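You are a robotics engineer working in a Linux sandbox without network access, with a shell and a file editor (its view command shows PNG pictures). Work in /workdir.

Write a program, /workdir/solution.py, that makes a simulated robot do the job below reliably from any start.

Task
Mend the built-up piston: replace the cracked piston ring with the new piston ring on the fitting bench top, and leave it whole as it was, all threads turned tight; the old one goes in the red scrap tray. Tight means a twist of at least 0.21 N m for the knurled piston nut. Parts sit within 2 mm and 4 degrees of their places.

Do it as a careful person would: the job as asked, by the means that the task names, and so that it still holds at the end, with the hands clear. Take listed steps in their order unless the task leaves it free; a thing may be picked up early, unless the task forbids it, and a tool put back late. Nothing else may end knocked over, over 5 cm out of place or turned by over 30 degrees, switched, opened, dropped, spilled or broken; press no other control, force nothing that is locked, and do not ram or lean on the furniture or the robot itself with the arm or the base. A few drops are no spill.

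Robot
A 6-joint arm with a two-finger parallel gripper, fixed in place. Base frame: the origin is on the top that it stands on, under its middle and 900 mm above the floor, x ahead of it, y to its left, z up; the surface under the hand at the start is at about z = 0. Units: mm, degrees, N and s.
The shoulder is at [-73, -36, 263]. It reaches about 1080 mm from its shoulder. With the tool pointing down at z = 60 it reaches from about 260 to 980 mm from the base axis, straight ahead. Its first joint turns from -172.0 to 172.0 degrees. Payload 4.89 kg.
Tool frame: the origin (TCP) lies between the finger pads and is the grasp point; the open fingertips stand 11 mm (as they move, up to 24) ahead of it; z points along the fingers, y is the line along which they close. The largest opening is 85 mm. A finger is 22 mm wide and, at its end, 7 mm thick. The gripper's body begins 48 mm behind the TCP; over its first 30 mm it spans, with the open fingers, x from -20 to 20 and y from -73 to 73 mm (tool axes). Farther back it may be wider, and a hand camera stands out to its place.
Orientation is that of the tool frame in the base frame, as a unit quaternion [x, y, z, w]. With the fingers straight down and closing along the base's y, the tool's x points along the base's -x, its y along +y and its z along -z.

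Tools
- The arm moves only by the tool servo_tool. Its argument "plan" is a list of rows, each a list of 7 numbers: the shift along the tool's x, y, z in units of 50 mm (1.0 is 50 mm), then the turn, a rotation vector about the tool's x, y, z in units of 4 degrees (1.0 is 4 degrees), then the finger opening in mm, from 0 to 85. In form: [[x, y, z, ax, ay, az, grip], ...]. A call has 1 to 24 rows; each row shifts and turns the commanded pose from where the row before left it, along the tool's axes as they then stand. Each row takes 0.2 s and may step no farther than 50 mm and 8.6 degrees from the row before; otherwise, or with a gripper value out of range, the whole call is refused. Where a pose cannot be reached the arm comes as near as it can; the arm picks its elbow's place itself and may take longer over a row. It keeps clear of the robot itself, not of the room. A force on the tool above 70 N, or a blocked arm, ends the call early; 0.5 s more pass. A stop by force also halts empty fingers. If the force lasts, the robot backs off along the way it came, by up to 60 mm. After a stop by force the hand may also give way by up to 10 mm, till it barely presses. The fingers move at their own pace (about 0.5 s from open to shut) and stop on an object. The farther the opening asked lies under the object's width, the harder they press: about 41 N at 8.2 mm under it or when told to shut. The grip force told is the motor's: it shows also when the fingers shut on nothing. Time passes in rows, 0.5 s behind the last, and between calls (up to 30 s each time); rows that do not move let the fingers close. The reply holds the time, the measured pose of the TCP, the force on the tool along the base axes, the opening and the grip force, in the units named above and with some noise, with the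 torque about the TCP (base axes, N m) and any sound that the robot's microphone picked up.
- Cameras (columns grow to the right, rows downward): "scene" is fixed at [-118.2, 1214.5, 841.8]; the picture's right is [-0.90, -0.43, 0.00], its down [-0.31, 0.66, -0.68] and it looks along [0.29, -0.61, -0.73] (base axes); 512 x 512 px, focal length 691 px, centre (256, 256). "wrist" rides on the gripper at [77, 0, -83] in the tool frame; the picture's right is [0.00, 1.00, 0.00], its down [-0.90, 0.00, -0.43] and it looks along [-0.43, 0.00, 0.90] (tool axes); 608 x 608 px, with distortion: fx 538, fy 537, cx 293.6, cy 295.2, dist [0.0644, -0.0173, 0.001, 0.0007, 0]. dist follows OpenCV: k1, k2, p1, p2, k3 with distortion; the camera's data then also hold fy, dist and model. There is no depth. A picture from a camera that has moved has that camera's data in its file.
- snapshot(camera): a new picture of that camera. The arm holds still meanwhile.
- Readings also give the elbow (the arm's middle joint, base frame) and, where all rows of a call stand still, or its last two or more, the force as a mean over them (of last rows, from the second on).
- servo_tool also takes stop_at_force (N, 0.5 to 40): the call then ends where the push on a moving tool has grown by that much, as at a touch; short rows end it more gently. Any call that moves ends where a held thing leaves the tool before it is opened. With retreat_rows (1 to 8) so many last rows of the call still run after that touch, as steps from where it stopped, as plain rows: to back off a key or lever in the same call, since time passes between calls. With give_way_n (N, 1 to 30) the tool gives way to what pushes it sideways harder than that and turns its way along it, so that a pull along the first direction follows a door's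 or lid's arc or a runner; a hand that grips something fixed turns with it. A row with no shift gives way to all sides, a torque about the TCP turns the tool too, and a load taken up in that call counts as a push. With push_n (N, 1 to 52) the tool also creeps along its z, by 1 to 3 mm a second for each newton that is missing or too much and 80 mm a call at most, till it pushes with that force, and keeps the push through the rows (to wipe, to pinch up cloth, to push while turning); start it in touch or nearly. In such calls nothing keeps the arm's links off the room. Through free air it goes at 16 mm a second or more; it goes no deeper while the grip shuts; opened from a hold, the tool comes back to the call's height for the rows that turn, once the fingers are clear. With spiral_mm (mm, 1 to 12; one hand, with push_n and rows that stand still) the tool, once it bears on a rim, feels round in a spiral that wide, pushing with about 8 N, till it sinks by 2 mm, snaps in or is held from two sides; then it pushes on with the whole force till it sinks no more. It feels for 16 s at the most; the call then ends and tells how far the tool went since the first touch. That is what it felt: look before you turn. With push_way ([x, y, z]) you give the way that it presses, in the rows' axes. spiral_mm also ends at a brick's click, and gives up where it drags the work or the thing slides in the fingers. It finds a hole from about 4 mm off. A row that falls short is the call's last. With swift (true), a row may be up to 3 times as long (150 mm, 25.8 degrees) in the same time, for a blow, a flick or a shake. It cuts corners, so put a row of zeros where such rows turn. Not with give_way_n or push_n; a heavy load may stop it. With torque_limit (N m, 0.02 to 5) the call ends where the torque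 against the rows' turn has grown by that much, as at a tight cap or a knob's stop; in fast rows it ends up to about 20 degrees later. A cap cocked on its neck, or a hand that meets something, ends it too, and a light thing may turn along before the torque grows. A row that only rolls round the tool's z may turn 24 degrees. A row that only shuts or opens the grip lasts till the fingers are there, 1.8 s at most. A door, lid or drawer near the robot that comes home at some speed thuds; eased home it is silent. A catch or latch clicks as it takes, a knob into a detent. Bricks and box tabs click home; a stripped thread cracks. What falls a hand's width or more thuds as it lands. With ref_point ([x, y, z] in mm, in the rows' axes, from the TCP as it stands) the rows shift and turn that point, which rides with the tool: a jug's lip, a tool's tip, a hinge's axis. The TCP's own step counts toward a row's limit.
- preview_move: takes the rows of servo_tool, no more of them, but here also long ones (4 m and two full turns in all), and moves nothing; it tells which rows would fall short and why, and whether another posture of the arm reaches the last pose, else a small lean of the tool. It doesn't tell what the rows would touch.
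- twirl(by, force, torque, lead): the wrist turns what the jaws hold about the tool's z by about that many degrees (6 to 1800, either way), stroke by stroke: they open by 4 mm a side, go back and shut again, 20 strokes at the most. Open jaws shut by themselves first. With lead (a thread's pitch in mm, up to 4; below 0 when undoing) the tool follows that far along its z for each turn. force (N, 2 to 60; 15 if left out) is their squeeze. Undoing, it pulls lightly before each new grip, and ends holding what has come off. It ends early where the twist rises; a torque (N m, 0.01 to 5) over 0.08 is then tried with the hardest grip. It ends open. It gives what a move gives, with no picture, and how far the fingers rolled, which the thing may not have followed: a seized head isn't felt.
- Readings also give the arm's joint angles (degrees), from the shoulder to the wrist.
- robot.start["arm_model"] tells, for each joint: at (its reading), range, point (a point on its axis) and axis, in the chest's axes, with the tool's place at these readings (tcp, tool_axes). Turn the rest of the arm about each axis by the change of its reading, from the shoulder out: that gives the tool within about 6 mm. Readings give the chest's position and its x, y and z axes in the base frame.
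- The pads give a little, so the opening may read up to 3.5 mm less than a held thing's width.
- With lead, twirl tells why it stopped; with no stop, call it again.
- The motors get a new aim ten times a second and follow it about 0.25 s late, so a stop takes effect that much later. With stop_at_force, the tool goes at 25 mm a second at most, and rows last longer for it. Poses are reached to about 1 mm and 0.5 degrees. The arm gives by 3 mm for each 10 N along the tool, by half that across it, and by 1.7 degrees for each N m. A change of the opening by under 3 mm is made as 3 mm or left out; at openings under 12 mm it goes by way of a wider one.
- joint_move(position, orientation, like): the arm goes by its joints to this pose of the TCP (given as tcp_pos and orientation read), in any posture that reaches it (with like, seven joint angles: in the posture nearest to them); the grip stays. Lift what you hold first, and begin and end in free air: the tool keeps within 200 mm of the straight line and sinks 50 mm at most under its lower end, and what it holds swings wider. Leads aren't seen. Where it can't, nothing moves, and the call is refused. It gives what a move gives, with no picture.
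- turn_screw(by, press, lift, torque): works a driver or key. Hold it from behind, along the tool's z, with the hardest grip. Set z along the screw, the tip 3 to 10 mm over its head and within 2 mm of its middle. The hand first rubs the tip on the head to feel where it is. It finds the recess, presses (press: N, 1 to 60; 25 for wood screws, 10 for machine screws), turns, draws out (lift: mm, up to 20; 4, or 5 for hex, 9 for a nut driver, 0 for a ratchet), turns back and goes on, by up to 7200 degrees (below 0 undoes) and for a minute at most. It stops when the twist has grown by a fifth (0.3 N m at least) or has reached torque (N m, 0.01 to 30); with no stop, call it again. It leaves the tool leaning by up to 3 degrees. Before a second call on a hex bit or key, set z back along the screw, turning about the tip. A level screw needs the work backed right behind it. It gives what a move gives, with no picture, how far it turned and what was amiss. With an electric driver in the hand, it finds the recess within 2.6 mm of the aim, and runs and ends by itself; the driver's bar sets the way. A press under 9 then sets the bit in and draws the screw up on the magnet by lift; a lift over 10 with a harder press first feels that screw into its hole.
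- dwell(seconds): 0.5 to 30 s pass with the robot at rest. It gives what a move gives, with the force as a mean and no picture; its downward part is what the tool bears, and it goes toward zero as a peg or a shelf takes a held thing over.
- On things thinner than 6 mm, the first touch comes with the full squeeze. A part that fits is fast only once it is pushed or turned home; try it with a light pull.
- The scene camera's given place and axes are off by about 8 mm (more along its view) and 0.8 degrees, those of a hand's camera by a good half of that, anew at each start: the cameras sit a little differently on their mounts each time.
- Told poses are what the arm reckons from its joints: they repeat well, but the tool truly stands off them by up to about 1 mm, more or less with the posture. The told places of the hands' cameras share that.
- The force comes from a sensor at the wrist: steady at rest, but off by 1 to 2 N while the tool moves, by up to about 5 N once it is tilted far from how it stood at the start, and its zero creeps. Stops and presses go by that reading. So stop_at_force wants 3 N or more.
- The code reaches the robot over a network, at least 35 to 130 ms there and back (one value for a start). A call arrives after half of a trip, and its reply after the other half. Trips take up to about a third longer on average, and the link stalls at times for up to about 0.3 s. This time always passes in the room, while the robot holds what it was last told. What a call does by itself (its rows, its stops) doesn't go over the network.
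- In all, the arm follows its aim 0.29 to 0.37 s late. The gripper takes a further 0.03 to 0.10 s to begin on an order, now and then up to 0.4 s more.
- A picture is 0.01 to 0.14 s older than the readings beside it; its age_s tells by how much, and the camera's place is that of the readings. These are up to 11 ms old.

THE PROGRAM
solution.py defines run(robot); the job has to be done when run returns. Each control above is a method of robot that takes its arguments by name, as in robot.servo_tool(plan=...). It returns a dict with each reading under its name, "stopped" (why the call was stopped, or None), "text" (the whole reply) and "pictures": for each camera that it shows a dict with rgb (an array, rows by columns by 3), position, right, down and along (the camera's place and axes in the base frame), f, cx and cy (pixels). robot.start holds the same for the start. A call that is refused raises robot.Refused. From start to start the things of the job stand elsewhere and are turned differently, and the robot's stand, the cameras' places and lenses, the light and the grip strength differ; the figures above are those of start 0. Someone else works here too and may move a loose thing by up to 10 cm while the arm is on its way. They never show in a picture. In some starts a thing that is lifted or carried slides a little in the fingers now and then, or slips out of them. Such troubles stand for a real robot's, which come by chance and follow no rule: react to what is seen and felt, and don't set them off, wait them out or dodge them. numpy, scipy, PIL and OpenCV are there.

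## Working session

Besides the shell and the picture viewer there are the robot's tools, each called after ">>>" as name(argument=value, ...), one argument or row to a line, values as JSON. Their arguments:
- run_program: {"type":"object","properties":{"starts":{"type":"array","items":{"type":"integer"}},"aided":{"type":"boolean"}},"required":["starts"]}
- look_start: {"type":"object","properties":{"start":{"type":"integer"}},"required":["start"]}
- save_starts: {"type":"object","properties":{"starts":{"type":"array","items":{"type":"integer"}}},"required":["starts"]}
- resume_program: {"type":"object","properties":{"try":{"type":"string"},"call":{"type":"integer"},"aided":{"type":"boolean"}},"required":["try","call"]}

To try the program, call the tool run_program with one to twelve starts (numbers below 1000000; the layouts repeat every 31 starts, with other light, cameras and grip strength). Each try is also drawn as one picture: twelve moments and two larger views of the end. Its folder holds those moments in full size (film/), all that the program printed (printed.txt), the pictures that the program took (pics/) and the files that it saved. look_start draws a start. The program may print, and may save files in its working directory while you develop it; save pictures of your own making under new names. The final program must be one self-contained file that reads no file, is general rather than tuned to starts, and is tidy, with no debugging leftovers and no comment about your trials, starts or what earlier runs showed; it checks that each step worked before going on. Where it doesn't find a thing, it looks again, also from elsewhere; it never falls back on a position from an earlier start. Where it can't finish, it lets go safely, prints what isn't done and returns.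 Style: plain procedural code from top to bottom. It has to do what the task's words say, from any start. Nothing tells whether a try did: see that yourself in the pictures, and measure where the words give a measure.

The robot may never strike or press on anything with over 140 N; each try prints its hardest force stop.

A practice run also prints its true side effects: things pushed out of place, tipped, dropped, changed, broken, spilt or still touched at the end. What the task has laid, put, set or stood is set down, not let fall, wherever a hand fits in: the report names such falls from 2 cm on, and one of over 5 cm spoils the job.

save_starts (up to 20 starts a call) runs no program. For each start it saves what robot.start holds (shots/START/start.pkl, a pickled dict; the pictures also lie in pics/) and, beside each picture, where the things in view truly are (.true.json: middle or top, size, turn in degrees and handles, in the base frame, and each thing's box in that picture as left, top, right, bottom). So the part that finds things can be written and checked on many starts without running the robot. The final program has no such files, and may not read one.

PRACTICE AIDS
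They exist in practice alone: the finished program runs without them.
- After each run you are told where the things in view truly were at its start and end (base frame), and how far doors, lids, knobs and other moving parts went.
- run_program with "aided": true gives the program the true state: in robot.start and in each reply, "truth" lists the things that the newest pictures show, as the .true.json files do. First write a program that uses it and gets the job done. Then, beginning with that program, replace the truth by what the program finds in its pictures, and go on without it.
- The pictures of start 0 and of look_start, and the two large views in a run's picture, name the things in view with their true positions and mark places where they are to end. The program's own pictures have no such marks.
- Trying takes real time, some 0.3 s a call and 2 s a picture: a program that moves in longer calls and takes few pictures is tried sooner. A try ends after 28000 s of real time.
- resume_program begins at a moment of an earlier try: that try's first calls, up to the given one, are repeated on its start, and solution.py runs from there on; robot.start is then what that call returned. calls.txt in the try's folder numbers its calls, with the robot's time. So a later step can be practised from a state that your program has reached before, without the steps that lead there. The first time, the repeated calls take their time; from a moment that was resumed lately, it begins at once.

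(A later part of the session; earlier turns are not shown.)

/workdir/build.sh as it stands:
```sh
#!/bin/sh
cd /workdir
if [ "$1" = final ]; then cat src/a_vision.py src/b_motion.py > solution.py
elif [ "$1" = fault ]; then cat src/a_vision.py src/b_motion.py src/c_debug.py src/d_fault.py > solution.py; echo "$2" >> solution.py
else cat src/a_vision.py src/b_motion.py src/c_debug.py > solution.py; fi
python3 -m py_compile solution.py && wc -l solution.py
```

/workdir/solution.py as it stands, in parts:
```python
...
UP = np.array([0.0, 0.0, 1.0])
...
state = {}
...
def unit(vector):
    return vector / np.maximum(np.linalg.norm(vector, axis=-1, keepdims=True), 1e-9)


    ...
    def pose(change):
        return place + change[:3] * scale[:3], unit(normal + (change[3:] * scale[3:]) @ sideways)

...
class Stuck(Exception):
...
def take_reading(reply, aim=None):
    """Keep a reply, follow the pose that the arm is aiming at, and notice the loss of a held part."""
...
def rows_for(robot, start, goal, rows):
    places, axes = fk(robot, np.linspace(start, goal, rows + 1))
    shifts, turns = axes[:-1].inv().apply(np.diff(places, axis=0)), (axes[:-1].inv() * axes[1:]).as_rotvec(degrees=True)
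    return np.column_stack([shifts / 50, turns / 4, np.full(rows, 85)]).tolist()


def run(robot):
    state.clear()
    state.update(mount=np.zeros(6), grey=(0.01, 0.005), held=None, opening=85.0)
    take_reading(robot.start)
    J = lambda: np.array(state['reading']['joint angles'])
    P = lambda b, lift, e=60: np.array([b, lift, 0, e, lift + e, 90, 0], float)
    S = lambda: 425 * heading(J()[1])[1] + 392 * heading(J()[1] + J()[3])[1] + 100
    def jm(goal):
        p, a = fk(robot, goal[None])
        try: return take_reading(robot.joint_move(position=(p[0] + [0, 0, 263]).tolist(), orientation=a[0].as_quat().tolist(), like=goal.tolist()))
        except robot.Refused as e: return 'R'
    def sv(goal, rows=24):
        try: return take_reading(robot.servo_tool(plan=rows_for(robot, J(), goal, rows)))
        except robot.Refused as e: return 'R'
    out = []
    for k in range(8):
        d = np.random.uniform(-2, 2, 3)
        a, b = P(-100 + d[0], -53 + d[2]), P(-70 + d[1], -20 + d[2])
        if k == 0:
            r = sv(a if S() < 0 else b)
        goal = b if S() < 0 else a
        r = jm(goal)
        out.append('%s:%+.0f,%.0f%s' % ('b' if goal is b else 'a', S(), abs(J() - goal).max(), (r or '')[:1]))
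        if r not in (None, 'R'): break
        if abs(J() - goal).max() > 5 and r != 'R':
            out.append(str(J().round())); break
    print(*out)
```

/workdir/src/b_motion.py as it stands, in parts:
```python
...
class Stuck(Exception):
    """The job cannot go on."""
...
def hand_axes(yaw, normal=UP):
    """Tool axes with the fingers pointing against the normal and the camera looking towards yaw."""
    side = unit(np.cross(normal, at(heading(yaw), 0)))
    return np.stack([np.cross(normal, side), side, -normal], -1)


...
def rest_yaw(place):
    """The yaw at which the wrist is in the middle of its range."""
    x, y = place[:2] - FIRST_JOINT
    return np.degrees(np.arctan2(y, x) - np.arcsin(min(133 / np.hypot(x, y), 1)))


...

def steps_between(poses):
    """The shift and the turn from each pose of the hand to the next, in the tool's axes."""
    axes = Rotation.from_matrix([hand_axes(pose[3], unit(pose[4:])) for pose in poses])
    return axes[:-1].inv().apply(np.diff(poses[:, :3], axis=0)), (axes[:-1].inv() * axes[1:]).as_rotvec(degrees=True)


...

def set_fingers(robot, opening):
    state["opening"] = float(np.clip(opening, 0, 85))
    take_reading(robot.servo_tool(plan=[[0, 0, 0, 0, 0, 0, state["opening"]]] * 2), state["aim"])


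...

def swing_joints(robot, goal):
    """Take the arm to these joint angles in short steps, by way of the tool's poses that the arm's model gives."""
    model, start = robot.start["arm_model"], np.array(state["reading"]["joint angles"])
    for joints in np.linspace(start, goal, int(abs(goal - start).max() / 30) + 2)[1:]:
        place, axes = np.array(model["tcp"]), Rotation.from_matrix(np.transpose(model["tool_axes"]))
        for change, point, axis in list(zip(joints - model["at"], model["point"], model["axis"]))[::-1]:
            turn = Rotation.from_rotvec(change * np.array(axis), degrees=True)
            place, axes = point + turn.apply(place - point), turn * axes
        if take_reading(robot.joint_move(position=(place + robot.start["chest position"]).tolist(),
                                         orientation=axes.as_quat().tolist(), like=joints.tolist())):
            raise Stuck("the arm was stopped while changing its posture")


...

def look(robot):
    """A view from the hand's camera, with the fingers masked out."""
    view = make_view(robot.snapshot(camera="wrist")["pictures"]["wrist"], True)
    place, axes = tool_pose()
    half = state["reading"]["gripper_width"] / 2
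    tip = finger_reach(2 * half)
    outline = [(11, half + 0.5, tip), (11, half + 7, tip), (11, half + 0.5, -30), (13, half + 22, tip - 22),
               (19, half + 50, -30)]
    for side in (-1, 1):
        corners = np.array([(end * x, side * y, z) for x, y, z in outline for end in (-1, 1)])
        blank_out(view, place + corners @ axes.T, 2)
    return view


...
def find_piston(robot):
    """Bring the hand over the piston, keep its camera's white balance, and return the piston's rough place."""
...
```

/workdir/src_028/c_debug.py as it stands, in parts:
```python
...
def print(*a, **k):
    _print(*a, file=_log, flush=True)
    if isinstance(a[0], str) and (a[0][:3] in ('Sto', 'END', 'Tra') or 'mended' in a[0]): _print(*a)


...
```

>>> run_program(
  starts=[4046,17,4109,4050],
  aided=true,
)

```text
start 4046: the program ran to its end; ended at 8 s after 2 calls; force stops 0; side effects: none; picture: runs/055_start4046/film.png
truly, at the start (base frame, mm): piston ring middle [425.0, 345.0, 4.0], turned -78.0 degrees; bronze spacer ring middle [645.0, 373.0, 82.0], turned 45.0 degrees; piston ring middle [645.0, 373.0, 91.0], turned 45.0 degrees; piston follower middle [645.0, 373.0, 99.0], turned 45.0 degrees; knurled piston nut middle [645.0, 373.0, 110.0], turned 45.0 degrees; cracked piston ring middle [645.0, 373.0, 74.0], turned 45.0 degrees; scrap tray top [752.0, 549.0, 4.0], turned 47.0 degrees; job card middle [305.0, 430.0, 0.0], turned 51.0 degrees
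truly, at the end (base frame, mm): piston ring middle [425.0, 345.0, 4.0], turned -78.0 degrees; bronze spacer ring middle [645.0, 373.0, 82.0], turned 45.0 degrees; piston ring middle [645.0, 373.0, 91.0], turned 45.0 degrees; piston follower middle [645.0, 373.0, 99.0], turned 45.0 degrees; knurled piston nut middle [645.0, 373.0, 110.0], turned 45.0 degrees; cracked piston ring middle [645.0, 373.0, 74.0], turned 45.0 degrees; scrap tray top [752.0, 549.0, 4.0], turned 47.0 degrees
b:-145,95 [-165.  -42.    0.   49.    6.   87.  -91.]

start 17: the program ran to its end; ended at 9 s after 2 calls; force stops 0; side effects: none; picture: runs/055_start17/film.png
truly, at the start (base frame, mm): piston ring middle [489.0, 413.0, 4.0], turned -111.0 degrees; bronze spacer ring middle [645.0, 373.0, 82.0], turned 45.0 degrees; piston ring middle [645.0, 373.0, 91.0], turned 45.0 degrees; piston follower middle [645.0, 373.0, 99.0], turned 45.0 degrees; knurled piston nut middle [645.0, 373.0, 110.0], turned 45.0 degrees; cracked piston ring middle [645.0, 373.0, 74.0], turned 45.0 degrees
truly, at the end (base frame, mm): piston ring middle [489.0, 413.0, 4.0], turned -111.0 degrees; bronze spacer ring middle [645.0, 373.0, 82.0], turned 45.0 degrees; piston ring middle [645.0, 373.0, 91.0], turned 45.0 degrees; piston follower middle [645.0, 373.0, 99.0], turned 45.0 degrees; knurled piston nut middle [645.0, 373.0, 110.0], turned 45.0 degrees; cracked piston ring middle [645.0, 373.0, 74.0], turned 45.0 degrees; ear defenders middle [207.0, 558.0, 645.0], turned -135.0 degrees
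a:+181,107 [  5. -28.   0.  74.  46.  90. 106.]

start 4109: the program ran to its end; ended at 8 s after 2 calls; force stops 0; side effects: none; picture: runs/055_start4109/film.png
truly, at the start (base frame, mm): piston ring middle [490.0, 411.0, 4.0], turned -111.0 degrees; bronze spacer ring middle [646.0, 372.0, 82.0], turned 45.0 degrees; piston ring middle [646.0, 372.0, 91.0], turned 45.0 degrees; piston follower middle [646.0, 372.0, 99.0], turned 45.0 degrees; knurled piston nut middle [646.0, 372.0, 110.0], turned 45.0 degrees; cracked piston ring middle [646.0, 372.0, 74.0], turned 45.0 degrees; scrap tray top [801.0, 569.0, 4.0], turned 24.0 degrees
truly, at the end (base frame, mm): piston ring middle [490.0, 411.0, 4.0], turned -111.0 degrees; bronze spacer ring middle [646.0, 372.0, 82.0], turned 45.0 degrees; piston ring middle [646.0, 372.0, 91.0], turned 45.0 degrees; piston follower middle [646.0, 372.0, 99.0], turned 45.0 degrees; knurled piston nut middle [646.0, 372.0, 110.0], turned 45.0 degrees; cracked piston ring middle [646.0, 372.0, 74.0], turned 45.0 degrees; scrap tray top [801.0, 569.0, 4.0], turned 24.0 degrees; flat screwdriver middle [2.0, 367.0, 404.0], turned 97.0 degrees
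b:-152,31t

start 4050: the program ran to its end; ended at 10 s after 3 calls; force stops 0; side effects: none; picture: runs/055_start4050/film.png
truly, at the start (base frame, mm): piston ring middle [396.0, 117.0, 4.0], turned 122.0 degrees; bronze spacer ring middle [576.0, 301.0, 82.0], turned 45.0 degrees; piston ring middle [576.0, 301.0, 91.0], turned 45.0 degrees; piston follower middle [576.0, 301.0, 99.0], turned 45.0 degrees; knurled piston nut middle [576.0, 301.0, 110.0], turned 45.0 degrees; cracked piston ring middle [576.0, 301.0, 74.0], turned 45.0 degrees; scrap tray top [784.0, 425.0, 4.0], turned 71.0 degrees
truly, at the end (base frame, mm): piston ring middle [396.0, 117.0, 4.0], turned 122.0 degrees; bronze spacer ring middle [576.0, 301.0, 82.0], turned 45.0 degrees; piston ring middle [576.0, 301.0, 91.0], turned 45.0 degrees; piston follower middle [576.0, 301.0, 99.0], turned 45.0 degrees; knurled piston nut middle [576.0, 301.0, 110.0], turned 45.0 degrees; cracked piston ring middle [576.0, 301.0, 74.0], turned 45.0 degrees; scrap tray top [784.0, 425.0, 4.0], turned 71.0 degrees; flat screwdriver middle [-68.0, 296.0, 404.0], turned 97.0 degrees; ear defenders middle [137.0, 485.0, 418.0], turned -135.0 degrees
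b:+221,0 a:+179,107 [  5. -28.   0.  74.  46.  90. 106.]
```

```bash
cd /workdir && python3 - <<'EOF'
s=open('solution.py').read()
s=s[:s.index("    out = []\n    for k in range(8)")]+'''    out = []
    E = lambda goal: abs(J() - goal).max()
    for k in range(8):
        side = np.sign(S()); b = -100 + np.random.uniform(-2, 2)
        pre = P(b, -37 + 9 * side)
        r = sv(pre)
        out.append('| %+d pre %.0f%s' % (side, E(pre), (r or '')[:1]))
        if E(pre) > 6: break
        goal = J() - side * np.array([0, 23, 0, 0, 23, 0, 0])
        r = take_reading(robot.servo_tool(plan=rows_for(robot, J(), goal, 2), swift=True))
        out.append('x %.0f%s' % (E(goal), (r or '')[:1]))
        if E(goal) > 6: break
    print(*out, J().round(), S().round(), r)
'''
open('solution.py','w').write(s)
EOF
python3 -m py_compile solution.py
```

```text
(no output)
```

>>> run_program(
  starts=[4046,17,3084,4109],
  aided=true,
)

```text
start 4046: the program ran to its end; ended at 9 s after 2 calls; force stops 0; side effects: none; picture: runs/056_start4046/film.png
truly, at the start (base frame, mm): piston ring middle [425.0, 345.0, 4.0], turned -78.0 degrees; bronze spacer ring middle [645.0, 373.0, 82.0], turned 45.0 degrees; piston ring middle [645.0, 373.0, 91.0], turned 45.0 degrees; piston follower middle [645.0, 373.0, 99.0], turned 45.0 degrees; knurled piston nut middle [645.0, 373.0, 110.0], turned 45.0 degrees; cracked piston ring middle [645.0, 373.0, 74.0], turned 45.0 degrees; scrap tray top [752.0, 549.0, 4.0], turned 47.0 degrees; job card middle [305.0, 430.0, 0.0], turned 51.0 degrees
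truly, at the end (base frame, mm): piston ring middle [425.0, 345.0, 4.0], turned -78.0 degrees; bronze spacer ring middle [645.0, 373.0, 82.0], turned 45.0 degrees; piston ring middle [645.0, 373.0, 91.0], turned 45.0 degrees; piston follower middle [645.0, 373.0, 99.0], turned 45.0 degrees; knurled piston nut middle [645.0, 373.0, 110.0], turned 45.0 degrees; cracked piston ring middle [645.0, 373.0, 74.0], turned 45.0 degrees; scrap tray top [752.0, 549.0, 4.0], turned 47.0 degrees
| -1 pre 1 x 50s [-50. -16.   0.  66.  53.  92.  50.] 285.0 stopped in row 2: the arm was blocked; the commanded pose is now the measured one

start 17: the program ran to its end; ended at 16 s after 4 calls; force stops 0; side effects: none; picture: runs/056_start17/film.png
truly, at the start (base frame, mm): piston ring middle [489.0, 413.0, 4.0], turned -111.0 degrees; bronze spacer ring middle [645.0, 373.0, 82.0], turned 45.0 degrees; piston ring middle [645.0, 373.0, 91.0], turned 45.0 degrees; piston follower middle [645.0, 373.0, 99.0], turned 45.0 degrees; knurled piston nut middle [645.0, 373.0, 110.0], turned 45.0 degrees; cracked piston ring middle [645.0, 373.0, 74.0], turned 45.0 degrees
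truly, at the end (base frame, mm): piston ring middle [489.0, 413.0, 4.0], turned -111.0 degrees; bronze spacer ring middle [645.0, 373.0, 82.0], turned 45.0 degrees; piston ring middle [645.0, 373.0, 91.0], turned 45.0 degrees; piston follower middle [645.0, 373.0, 99.0], turned 45.0 degrees; knurled piston nut middle [645.0, 373.0, 110.0], turned 45.0 degrees; cracked piston ring middle [645.0, 373.0, 74.0], turned 45.0 degrees
| +1 pre 1 x 0 | -1 pre 1 x 58s [-41. -14.   0.  67.  57.  93.  58.] 314.0 stopped in row 2: the arm was blocked; the commanded pose is now the measured one

start 3084: the program ran to its end; ended at 0 s after 1 calls; force stops 0; side effects: none; picture: runs/056_start3084/film.png
truly, at the start (base frame, mm): piston ring middle [371.0, 304.0, 4.0], turned 116.0 degrees; bronze spacer ring middle [539.0, 267.0, 82.0], turned 45.0 degrees; piston ring middle [539.0, 267.0, 91.0], turned 45.0 degrees; piston follower middle [539.0, 267.0, 99.0], turned 45.0 degrees; knurled piston nut middle [539.0, 267.0, 110.0], turned 45.0 degrees; cracked piston ring middle [539.0, 267.0, 74.0], turned 45.0 degrees; scrap tray top [701.0, 305.0, 4.0], turned 66.0 degrees; red scrap tray middle [701.0, 305.0, 13.0], turned 66.0 degrees
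truly, at the end (base frame, mm): piston ring middle [371.0, 304.0, 4.0], turned 116.0 degrees; bronze spacer ring middle [539.0, 267.0, 82.0], turned 45.0 degrees; piston ring middle [539.0, 267.0, 91.0], turned 45.0 degrees; piston follower middle [539.0, 267.0, 99.0], turned 45.0 degrees; knurled piston nut middle [539.0, 267.0, 110.0], turned 45.0 degrees; cracked piston ring middle [539.0, 267.0, 74.0], turned 45.0 degrees; scrap tray top [701.0, 305.0, 4.0], turned 66.0 degrees; red scrap tray middle [701.0, 305.0, 13.0], turned 66.0 degrees
| +1 pre 105R [  4.  16.   0.  97. 113.  90.   4.] 575.0 R

start 4109: the program ran to its end; ended at 57 s after 16 calls; force stops 0; side effects: none; picture: runs/056_start4109/film.png
truly, at the start (base frame, mm): piston ring middle [490.0, 411.0, 4.0], turned -111.0 degrees; bronze spacer ring middle [646.0, 372.0, 82.0], turned 45.0 degrees; piston ring middle [646.0, 372.0, 91.0], turned 45.0 degrees; piston follower middle [646.0, 372.0, 99.0], turned 45.0 degrees; knurled piston nut middle [646.0, 372.0, 110.0], turned 45.0 degrees; cracked piston ring middle [646.0, 372.0, 74.0], turned 45.0 degrees; scrap tray top [801.0, 569.0, 4.0], turned 24.0 degrees
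truly, at the end (base frame, mm): piston ring middle [490.0, 411.0, 4.0], turned -111.0 degrees; bronze spacer ring middle [646.0, 372.0, 82.0], turned 45.0 degrees; piston ring middle [646.0, 372.0, 91.0], turned 45.0 degrees; piston follower middle [646.0, 372.0, 99.0], turned 45.0 degrees; knurled piston nut middle [646.0, 372.0, 110.0], turned 45.0 degrees; cracked piston ring middle [646.0, 372.0, 74.0], turned 45.0 degrees; scrap tray top [801.0, 569.0, 4.0], turned 24.0 degrees
| -1 pre 0 x 0 | +1 pre 0 x 0 | -1 pre 0 x 0 | +1 pre 0 x 0 | -1 pre 0 x 1 | +1 pre 1 x 0 | -1 pre 1 x 0 | +1 pre 1 x 0 [-102.  -52.    0.   60.   10.   90.   -1.] -174.0 None
```

```bash
cd /workdir && python3 - <<'EOF'
s=open('src/b_motion.py').read()
a=s.index('def swing_joints'); b=s.index('def look(robot)')
new='''def swing_joints(robot, goal, swift=False):
    """Go to these joint angles by the tool's path that the arm's model gives; tells whether nothing stopped the arm."""
    model, start = robot.start["arm_model"], np.array(state["reading"]["joint angles"])
    rows = 2 if swift else int(abs(goal - start).max() / 2.5) + 1
    changes = np.linspace(start, goal, rows + 1) - model["at"]
    places, axes = np.array(model["tcp"]), Rotation.from_matrix(np.transpose(model["tool_axes"]))
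    for change, point, axis in list(zip(changes.T, model["point"], model["axis"]))[::-1]:
        turns = Rotation.from_rotvec(np.outer(change, axis), degrees=True)
        places, axes = point + turns.apply(places - point), turns * axes
    plan = plan_through(places, axes)
    return not any(take_reading(robot.servo_tool(plan=plan[first:first + 24], swift=swift))
                   for first in range(0, rows, 24))


def pass_dead_point(robot, before, stride, after):
    """Swing the joints up to a dead point, over it in one stride, since the arm wavers there, and on."""
    if swing_joints(robot, before):
        swing_joints(robot, np.add(state["reading"]["joint angles"], stride), swift=True)
        if swing_joints(robot, after):
            return
    raise Stuck("the arm was stopped while changing its posture")


def turned_over():
    """Whether the wrist, and whether the shoulder, is the other way round than the work needs."""
    joints = state["reading"]["joint angles"]
    return joints[5] < 0, abs(joints[0] - rest_yaw(state["aim"])) > 30


def square_up(robot):
    """Bring the arm into its working posture, keeping the hand over the work and away from the robot's mast."""
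    base, shoulder, _, elbow, bend, _, roll = state["reading"]["joint angles"]
    (wrist_over, shoulder_over), rest = turned_over(), rest_yaw(state["aim"])
    if wrist_over:
        pass_dead_point(robot, [base - 30, shoulder, 0, elbow, (bend + shoulder + elbow) / 2, -17, roll / 2],
                        [0, 0, 0, 0, 0, 45, 0], [base, shoulder, 0, elbow, shoulder + elbow, 90, 0])
    if shoulder_over:
        pass_dead_point(robot, [max(base, -100), -46, 0, 60, 14, 90, 0],
                        [0, 23, 0, 0, 23, 0, 0], [rest, -5, 0, 60, 55, 90, 0])
    if any(turned_over()):
        raise Stuck("the arm could not take up its working posture")


'''
s=s[:a]+new+s[b:]
a=s.index('def steps_between'); b=s.index('def set_fingers')
new='''def plan_through(places, axes):
    """The rows that take the tool from each of these poses to the next."""
    shifts, turns = axes[:-1].inv().apply(np.diff(places, axis=0)), (axes[:-1].inv() * axes[1:]).as_rotvec(degrees=True)
    return np.column_stack([shifts / 50, turns / 4, np.full(len(shifts), state["opening"])]).tolist()


def axes_of(poses):
    return Rotation.from_matrix([hand_axes(pose[3], unit(pose[4:])) for pose in poses])


def move(robot, place, yaw, normal=UP, pace=35.0, turn=8.0, **options):
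    """Go straight to a pose, by `pace` and `turn` a row; tells whether nothing stopped the hand."""
    goal = np.array([*place, yaw, *normal])
    while True:
        way, axes = goal - state["aim"], axes_of(np.linspace(state["aim"], goal, 51))
        swing = 50 * np.degrees((axes[:-1].inv() * axes[1:]).magnitude()).max()
        count = int(max(np.linalg.norm(way[:3]) / pace, swing / turn)) + 1
        poses = state["aim"] + np.arange(min(count, 24) + 1)[:, None] / count * way
        if take_reading(robot.servo_tool(plan=plan_through(poses[:, :3], axes_of(poses)), **options), poses[-1]):
            return False
        if count <= 24:
            return True
        if np.linalg.norm(state["aim"][:3] - poses[-1][:3]) > 20:
            return False


'''
s=s[:a]+new+s[b:]
open('src/b_motion.py','w').write(s)
EOF
grep -n steps_between src/*.py; ./build.sh final && awk 'length>120' solution.py; cat >> solution.py <<'EOF'


def run(robot):
    state.clear()
    state.update(mount=np.zeros(6), grey=(0.01, 0.005), held=None, opening=85.0)
    take_reading(robot.start)
    J = lambda: np.round(state['reading']['joint angles']).astype(int).tolist()
    global swing_joints
    f = swing_joints
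    def g(robot, goal, swift=False):
        r = f(robot, goal, swift); print(r, J(), end=' | '); return r
    swing_joints = g
    try:
        square_up(robot)
        p = find_piston(robot)
        print('piston', p.round(), J(), state['reading']['t'])
    except (Stuck, robot.Refused) as e:
        print('TROUBLE', e, J())
EOF
python3 -m py_compile solution.py
```

```text
1257 solution.py
```

>>> run_program(
  starts=[3027,3049,3055,3111,4045,4046,4050,4076],
  aided=true,
)

```text
start 3027: the program ran to its end; ended at 30 s after 9 calls; force stops 0; side effects: none; picture: runs/057_start3027/film.png
truly, at the start (base frame, mm): piston ring middle [396.0, 117.0, 4.0], turned 122.0 degrees; bronze spacer ring middle [576.0, 301.0, 82.0], turned 45.0 degrees; piston ring middle [576.0, 301.0, 91.0], turned 45.0 degrees; piston follower middle [576.0, 301.0, 99.0], turned 45.0 degrees; knurled piston nut middle [576.0, 301.0, 110.0], turned 45.0 degrees; cracked piston ring middle [576.0, 301.0, 74.0], turned 45.0 degrees; scrap tray top [784.0, 425.0, 4.0], turned 71.0 degrees; ear defenders middle [137.0, 485.0, 418.0], turned -135.0 degrees; flat screwdriver middle [-68.0, 296.0, 404.0], turned 97.0 degrees
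truly, at the end (base frame, mm): piston ring middle [396.0, 117.0, 4.0], turned 122.0 degrees; bronze spacer ring middle [576.0, 301.0, 82.0], turned 45.0 degrees; piston ring middle [576.0, 301.0, 91.0], turned 45.0 degrees; piston follower middle [576.0, 301.0, 99.0], turned 45.0 degrees; knurled piston nut middle [576.0, 301.0, 110.0], turned 45.0 degrees; cracked piston ring middle [576.0, 301.0, 74.0], turned 45.0 degrees; scrap tray top [784.0, 425.0, 4.0], turned 71.0 degrees; red scrap tray middle [784.0, 425.0, 13.0], turned 71.0 degrees; ink pad middle [357.0, 478.0, 8.0], turned 45.0 degrees; rubber stamp middle [448.0, 570.0, 39.0], turned 45.0 degrees; second fitting bench drawer middle [640.0, 382.0, -122.0], slid to 0.0 (shut 0.0, open 445.0)
truly, parts that move: second fitting bench drawer slides from 0 (shut) to 445 (open) mm: 0 at the start, 0 to 0 on the way, 0 at the end
True [-101, -46, 0, 60, 14, 90, -1] | True [-101, -23, 0, 60, 37, 90, -1] | True [8, -5, 0, 60, 55, 90, 0] | piston [571. 302.] [14, 16, 0, 94, 111, 90, 0] 30.1

start 3049: the program ran to its end; ended at 23 s after 8 calls; force stops 0; side effects: none; picture: runs/057_start3049/film.png
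truly, at the start (base frame, mm): piston ring middle [525.0, 80.0, 4.0], turned -117.0 degrees; bronze spacer ring middle [574.0, 302.0, 82.0], turned 45.0 degrees; piston ring middle [574.0, 302.0, 91.0], turned 45.0 degrees; piston follower middle [574.0, 302.0, 99.0], turned 45.0 degrees; knurled piston nut middle [574.0, 302.0, 110.0], turned 45.0 degrees; cracked piston ring middle [574.0, 302.0, 74.0], turned 45.0 degrees; scrap tray top [758.0, 454.0, 4.0], turned 52.0 degrees
truly, at the end (base frame, mm): piston ring middle [525.0, 80.0, 4.0], turned -117.0 degrees; bronze spacer ring middle [574.0, 302.0, 82.0], turned 45.0 degrees; piston ring middle [574.0, 302.0, 91.0], turned 45.0 degrees; piston follower middle [574.0, 302.0, 99.0], turned 45.0 degrees; knurled piston nut middle [574.0, 302.0, 110.0], turned 45.0 degrees; cracked piston ring middle [574.0, 302.0, 74.0], turned 45.0 degrees; scrap tray top [758.0, 454.0, 4.0], turned 52.0 degrees; ink pad middle [355.0, 479.0, 8.0], turned 45.0 degrees; rubber stamp middle [447.0, 571.0, 39.0], turned 45.0 degrees; red scrap tray middle [758.0, 454.0, 13.0], turned 52.0 degrees; job card middle [235.0, 359.0, 0.0], turned 51.0 degrees; second fitting bench drawer middle [639.0, 383.0, -122.0], slid to 0.0 (shut 0.0, open 445.0); pipe wrench middle [329.0, 690.0, 341.0], turned -26.0 degrees; ear defenders middle [136.0, 486.0, 418.0], turned -135.0 degrees
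truly, parts that move: second fitting bench drawer slides from 0 (shut) to 445 (open) mm: 0 at the start, 0 to 0 on the way, 0 at the end
True [-25, 27, 0, 61, 178, -17, -88] | True [-26, 27, 0, 61, 178, 27, -88] | True [4, 28, 0, 60, 88, 90, 1] | piston [573. 294.] [20, 12, 0, 100, 112, 90, 0] 22.5

start 3055: the program ran to its end; ended at 29 s after 9 calls; force stops 0; side effects: none; picture: runs/057_start3055/film.png
truly, at the start (base frame, mm): piston ring middle [490.0, 411.0, 4.0], turned -111.0 degrees; bronze spacer ring middle [646.0, 372.0, 82.0], turned 45.0 degrees; piston ring middle [646.0, 372.0, 91.0], turned 45.0 degrees; piston follower middle [646.0, 372.0, 99.0], turned 45.0 degrees; knurled piston nut middle [646.0, 372.0, 110.0], turned 45.0 degrees; cracked piston ring middle [646.0, 372.0, 74.0], turned 45.0 degrees; scrap tray top [801.0, 569.0, 4.0], turned 24.0 degrees
truly, at the end (base frame, mm): piston ring middle [490.0, 411.0, 4.0], turned -111.0 degrees; bronze spacer ring middle [646.0, 372.0, 82.0], turned 45.0 degrees; piston ring middle [646.0, 372.0, 91.0], turned 45.0 degrees; piston follower middle [646.0, 372.0, 99.0], turned 45.0 degrees; knurled piston nut middle [646.0, 372.0, 110.0], turned 45.0 degrees; cracked piston ring middle [646.0, 372.0, 74.0], turned 45.0 degrees; scrap tray top [801.0, 569.0, 4.0], turned 24.0 degrees; red scrap tray middle [801.0, 569.0, 13.0], turned 24.0 degrees; ink pad middle [427.0, 548.0, 8.0], turned 45.0 degrees; rubber stamp middle [519.0, 641.0, 39.0], turned 45.0 degrees; second fitting bench drawer middle [711.0, 453.0, -122.0], slid to 0.0 (shut 0.0, open 445.0)
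truly, parts that move: second fitting bench drawer slides from 0 (shut) to 445 (open) mm: 0 at the start, 0 to 0 on the way, 0 at the end
True [-101, -46, 0, 60, 14, 90, -1] | True [-101, -23, 0, 60, 36, 90, -1] | True [-10, -5, 0, 60, 55, 90, 0] | piston [642. 375.] [21, 28, 0, 77, 106, 90, 0] 29.0

start 3111: the program ran to its end; ended at 29 s after 9 calls; force stops 0; side effects: none; picture: runs/057_start3111/film.png
truly, at the start (base frame, mm): piston ring middle [527.0, 79.0, 4.0], turned -117.0 degrees; bronze spacer ring middle [576.0, 301.0, 82.0], turned 45.0 degrees; piston ring middle [576.0, 301.0, 91.0], turned 45.0 degrees; piston follower middle [576.0, 301.0, 99.0], turned 45.0 degrees; knurled piston nut middle [576.0, 301.0, 110.0], turned 45.0 degrees; cracked piston ring middle [576.0, 301.0, 74.0], turned 45.0 degrees; scrap tray top [760.0, 453.0, 4.0], turned 52.0 degrees
truly, at the end (base frame, mm): piston ring middle [527.0, 79.0, 4.0], turned -117.0 degrees; bronze spacer ring middle [576.0, 301.0, 82.0], turned 45.0 degrees; piston ring middle [576.0, 301.0, 91.0], turned 45.0 degrees; piston follower middle [576.0, 301.0, 99.0], turned 45.0 degrees; knurled piston nut middle [576.0, 301.0, 110.0], turned 45.0 degrees; cracked piston ring middle [576.0, 301.0, 74.0], turned 45.0 degrees; scrap tray top [760.0, 453.0, 4.0], turned 52.0 degrees; ink pad middle [357.0, 478.0, 8.0], turned 45.0 degrees; red scrap tray middle [760.0, 453.0, 13.0], turned 52.0 degrees; rubber stamp middle [448.0, 570.0, 39.0], turned 45.0 degrees; job card middle [236.0, 358.0, 0.0], turned 51.0 degrees; second fitting bench drawer middle [640.0, 382.0, -122.0], slid to 0.0 (shut 0.0, open 445.0)
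truly, parts that move: second fitting bench drawer slides from 0 (shut) to 445 (open) mm: 0 at the start, 0 to 0 on the way, 0 at the end
True [-100, -46, 0, 60, 14, 90, 0] | True [-100, -23, 0, 60, 37, 90, 0] | True [-9, -5, 0, 60, 55, 90, 0] | piston [575. 306.] [17, 11, 0, 101, 112, 90, 0] 28.8

start 4045: the program ran to its end; ended at 29 s after 9 calls; force stops 0; side effects: none; picture: runs/057_start4045/film.png
truly, at the start (base frame, mm): piston ring middle [373.0, 303.0, 4.0], turned 116.0 degrees; bronze spacer ring middle [540.0, 266.0, 82.0], turned 45.0 degrees; piston ring middle [540.0, 266.0, 91.0], turned 45.0 degrees; piston follower middle [540.0, 266.0, 99.0], turned 45.0 degrees; knurled piston nut middle [540.0, 266.0, 110.0], turned 45.0 degrees; cracked piston ring middle [540.0, 266.0, 74.0], turned 45.0 degrees; scrap tray top [702.0, 304.0, 4.0], turned 66.0 degrees
truly, at the end (base frame, mm): piston ring middle [373.0, 303.0, 4.0], turned 116.0 degrees; bronze spacer ring middle [540.0, 266.0, 82.0], turned 45.0 degrees; piston ring middle [540.0, 266.0, 91.0], turned 45.0 degrees; piston follower middle [540.0, 266.0, 99.0], turned 45.0 degrees; knurled piston nut middle [540.0, 266.0, 110.0], turned 45.0 degrees; cracked piston ring middle [540.0, 266.0, 74.0], turned 45.0 degrees; scrap tray top [702.0, 304.0, 4.0], turned 66.0 degrees; red scrap tray middle [702.0, 304.0, 13.0], turned 66.0 degrees; ink pad middle [321.0, 442.0, 8.0], turned 45.0 degrees; rubber stamp middle [413.0, 534.0, 39.0], turned 45.0 degrees
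True [-100, -46, 0, 60, 14, 90, 0] | True [-100, -23, 0, 60, 37, 90, 0] | True [-15, -5, 0, 60, 55, 90, 0] | piston [540. 265.] [14, 11, 0, 101, 112, 90, 0] 29.0

start 4046: the program ran to its end; ended at 34 s after 10 calls; force stops 0; side effects: none; picture: runs/057_start4046/film.png
truly, at the start (base frame, mm): piston ring middle [425.0, 345.0, 4.0], turned -78.0 degrees; bronze spacer ring middle [645.0, 373.0, 82.0], turned 45.0 degrees; piston ring middle [645.0, 373.0, 91.0], turned 45.0 degrees; piston follower middle [645.0, 373.0, 99.0], turned 45.0 degrees; knurled piston nut middle [645.0, 373.0, 110.0], turned 45.0 degrees; cracked piston ring middle [645.0, 373.0, 74.0], turned 45.0 degrees; scrap tray top [752.0, 549.0, 4.0], turned 47.0 degrees; job card middle [305.0, 430.0, 0.0], turned 51.0 degrees
truly, at the end (base frame, mm): piston ring middle [425.0, 345.0, 4.0], turned -78.0 degrees; bronze spacer ring middle [645.0, 373.0, 82.0], turned 45.0 degrees; piston ring middle [645.0, 373.0, 91.0], turned 45.0 degrees; piston follower middle [645.0, 373.0, 99.0], turned 45.0 degrees; knurled piston nut middle [645.0, 373.0, 110.0], turned 45.0 degrees; cracked piston ring middle [645.0, 373.0, 74.0], turned 45.0 degrees; scrap tray top [752.0, 549.0, 4.0], turned 47.0 degrees; red scrap tray middle [752.0, 549.0, 13.0], turned 47.0 degrees; ink pad middle [426.0, 550.0, 8.0], turned 45.0 degrees; rubber stamp middle [518.0, 642.0, 39.0], turned 45.0 degrees
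True [-99, -46, 0, 60, 14, 90, 1] | False [-128, -40, 0, 56, 16, 83, -28] | True [-5, -19, 0, 66, 41, 86, -27] | piston [647. 375.] [20, 28, 0, 79, 106, 90, 0] 34.0

start 4050: the program ran to its end; ended at 32 s after 9 calls; force stops 0; side effects: none; picture: runs/057_start4050/film.png
truly, at the start (base frame, mm): piston ring middle [396.0, 117.0, 4.0], turned 122.0 degrees; bronze spacer ring middle [576.0, 301.0, 82.0], turned 45.0 degrees; piston ring middle [576.0, 301.0, 91.0], turned 45.0 degrees; piston follower middle [576.0, 301.0, 99.0], turned 45.0 degrees; knurled piston nut middle [576.0, 301.0, 110.0], turned 45.0 degrees; cracked piston ring middle [576.0, 301.0, 74.0], turned 45.0 degrees; scrap tray top [784.0, 425.0, 4.0], turned 71.0 degrees
truly, at the end (base frame, mm): piston ring middle [396.0, 117.0, 4.0], turned 122.0 degrees; bronze spacer ring middle [576.0, 301.0, 82.0], turned 45.0 degrees; piston ring middle [576.0, 301.0, 91.0], turned 45.0 degrees; piston follower middle [576.0, 301.0, 99.0], turned 45.0 degrees; knurled piston nut middle [576.0, 301.0, 110.0], turned 45.0 degrees; cracked piston ring middle [576.0, 301.0, 74.0], turned 45.0 degrees; scrap tray top [784.0, 425.0, 4.0], turned 71.0 degrees; red scrap tray middle [784.0, 425.0, 13.0], turned 71.0 degrees; ink pad middle [357.0, 478.0, 8.0], turned 45.0 degrees; rubber stamp middle [448.0, 570.0, 39.0], turned 45.0 degrees; job card middle [236.0, 358.0, 0.0], turned 51.0 degrees
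True [-100, -46, 0, 60, 14, 90, -1] | True [-101, -23, 0, 60, 37, 90, -1] | True [-22, -5, 0, 60, 55, 90, 0] | piston [580. 306.] [16, 14, 0, 97, 111, 90, 0] 31.4

start 4076: the program ran to its end; ended at 30 s after 9 calls; force stops 0; side effects: none; picture: runs/057_start4076/film.png
truly, at the start (base frame, mm): piston ring middle [373.0, 303.0, 4.0], turned 116.0 degrees; bronze spacer ring middle [540.0, 266.0, 82.0], turned 45.0 degrees; piston ring middle [540.0, 266.0, 91.0], turned 45.0 degrees; piston follower middle [540.0, 266.0, 99.0], turned 45.0 degrees; knurled piston nut middle [540.0, 266.0, 110.0], turned 45.0 degrees; cracked piston ring middle [540.0, 266.0, 74.0], turned 45.0 degrees; scrap tray top [702.0, 304.0, 4.0], turned 66.0 degrees
truly, at the end (base frame, mm): piston ring middle [373.0, 303.0, 4.0], turned 116.0 degrees; bronze spacer ring middle [540.0, 266.0, 82.0], turned 45.0 degrees; piston ring middle [540.0, 266.0, 91.0], turned 45.0 degrees; piston follower middle [540.0, 266.0, 99.0], turned 45.0 degrees; knurled piston nut middle [540.0, 266.0, 110.0], turned 45.0 degrees; cracked piston ring middle [540.0, 266.0, 74.0], turned 45.0 degrees; scrap tray top [702.0, 304.0, 4.0], turned 66.0 degrees; red scrap tray middle [702.0, 304.0, 13.0], turned 66.0 degrees; ink pad middle [321.0, 442.0, 8.0], turned 45.0 degrees; rubber stamp middle [413.0, 534.0, 39.0], turned 45.0 degrees
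True [-101, -46, 0, 60, 14, 90, -1] | True [-101, -23, 0, 60, 37, 90, -1] | True [5, -5, 0, 60, 55, 90, 0] | piston [542. 260.] [15, 10, 0, 102, 112, 90, 0] 29.9
```

```bash
cd /workdir && ./build.sh final && awk 'length>120' solution.py; python3 -m pyflakes solution.py 2>/dev/null; rm -rf src_058; cp -r src src_058; ls runs | sed 's/.*start//' | sort -n | uniq | tr '\n' ' '
```

```text
1257 solution.py
0 1 2 3 4 5 6 7 8 9 10 11 12 13 14 15 16 17 18 19 20 21 22 23 24 25 26 27 28 29 30 31 33 35 38 95 99 101 103 104 106 107 109 110 112 1013 1047 1081 1115 1149 1183 1217 1251 1285 1319 1353 1387 2015 2047 2080 2112 2145 2177 2210 2242 2275 2321 3004 3027 3031 3035 3049 3055 3071 3084 3085 3105 3110 3111 4015 4045 4046 4050 4076 4107 4109 
```

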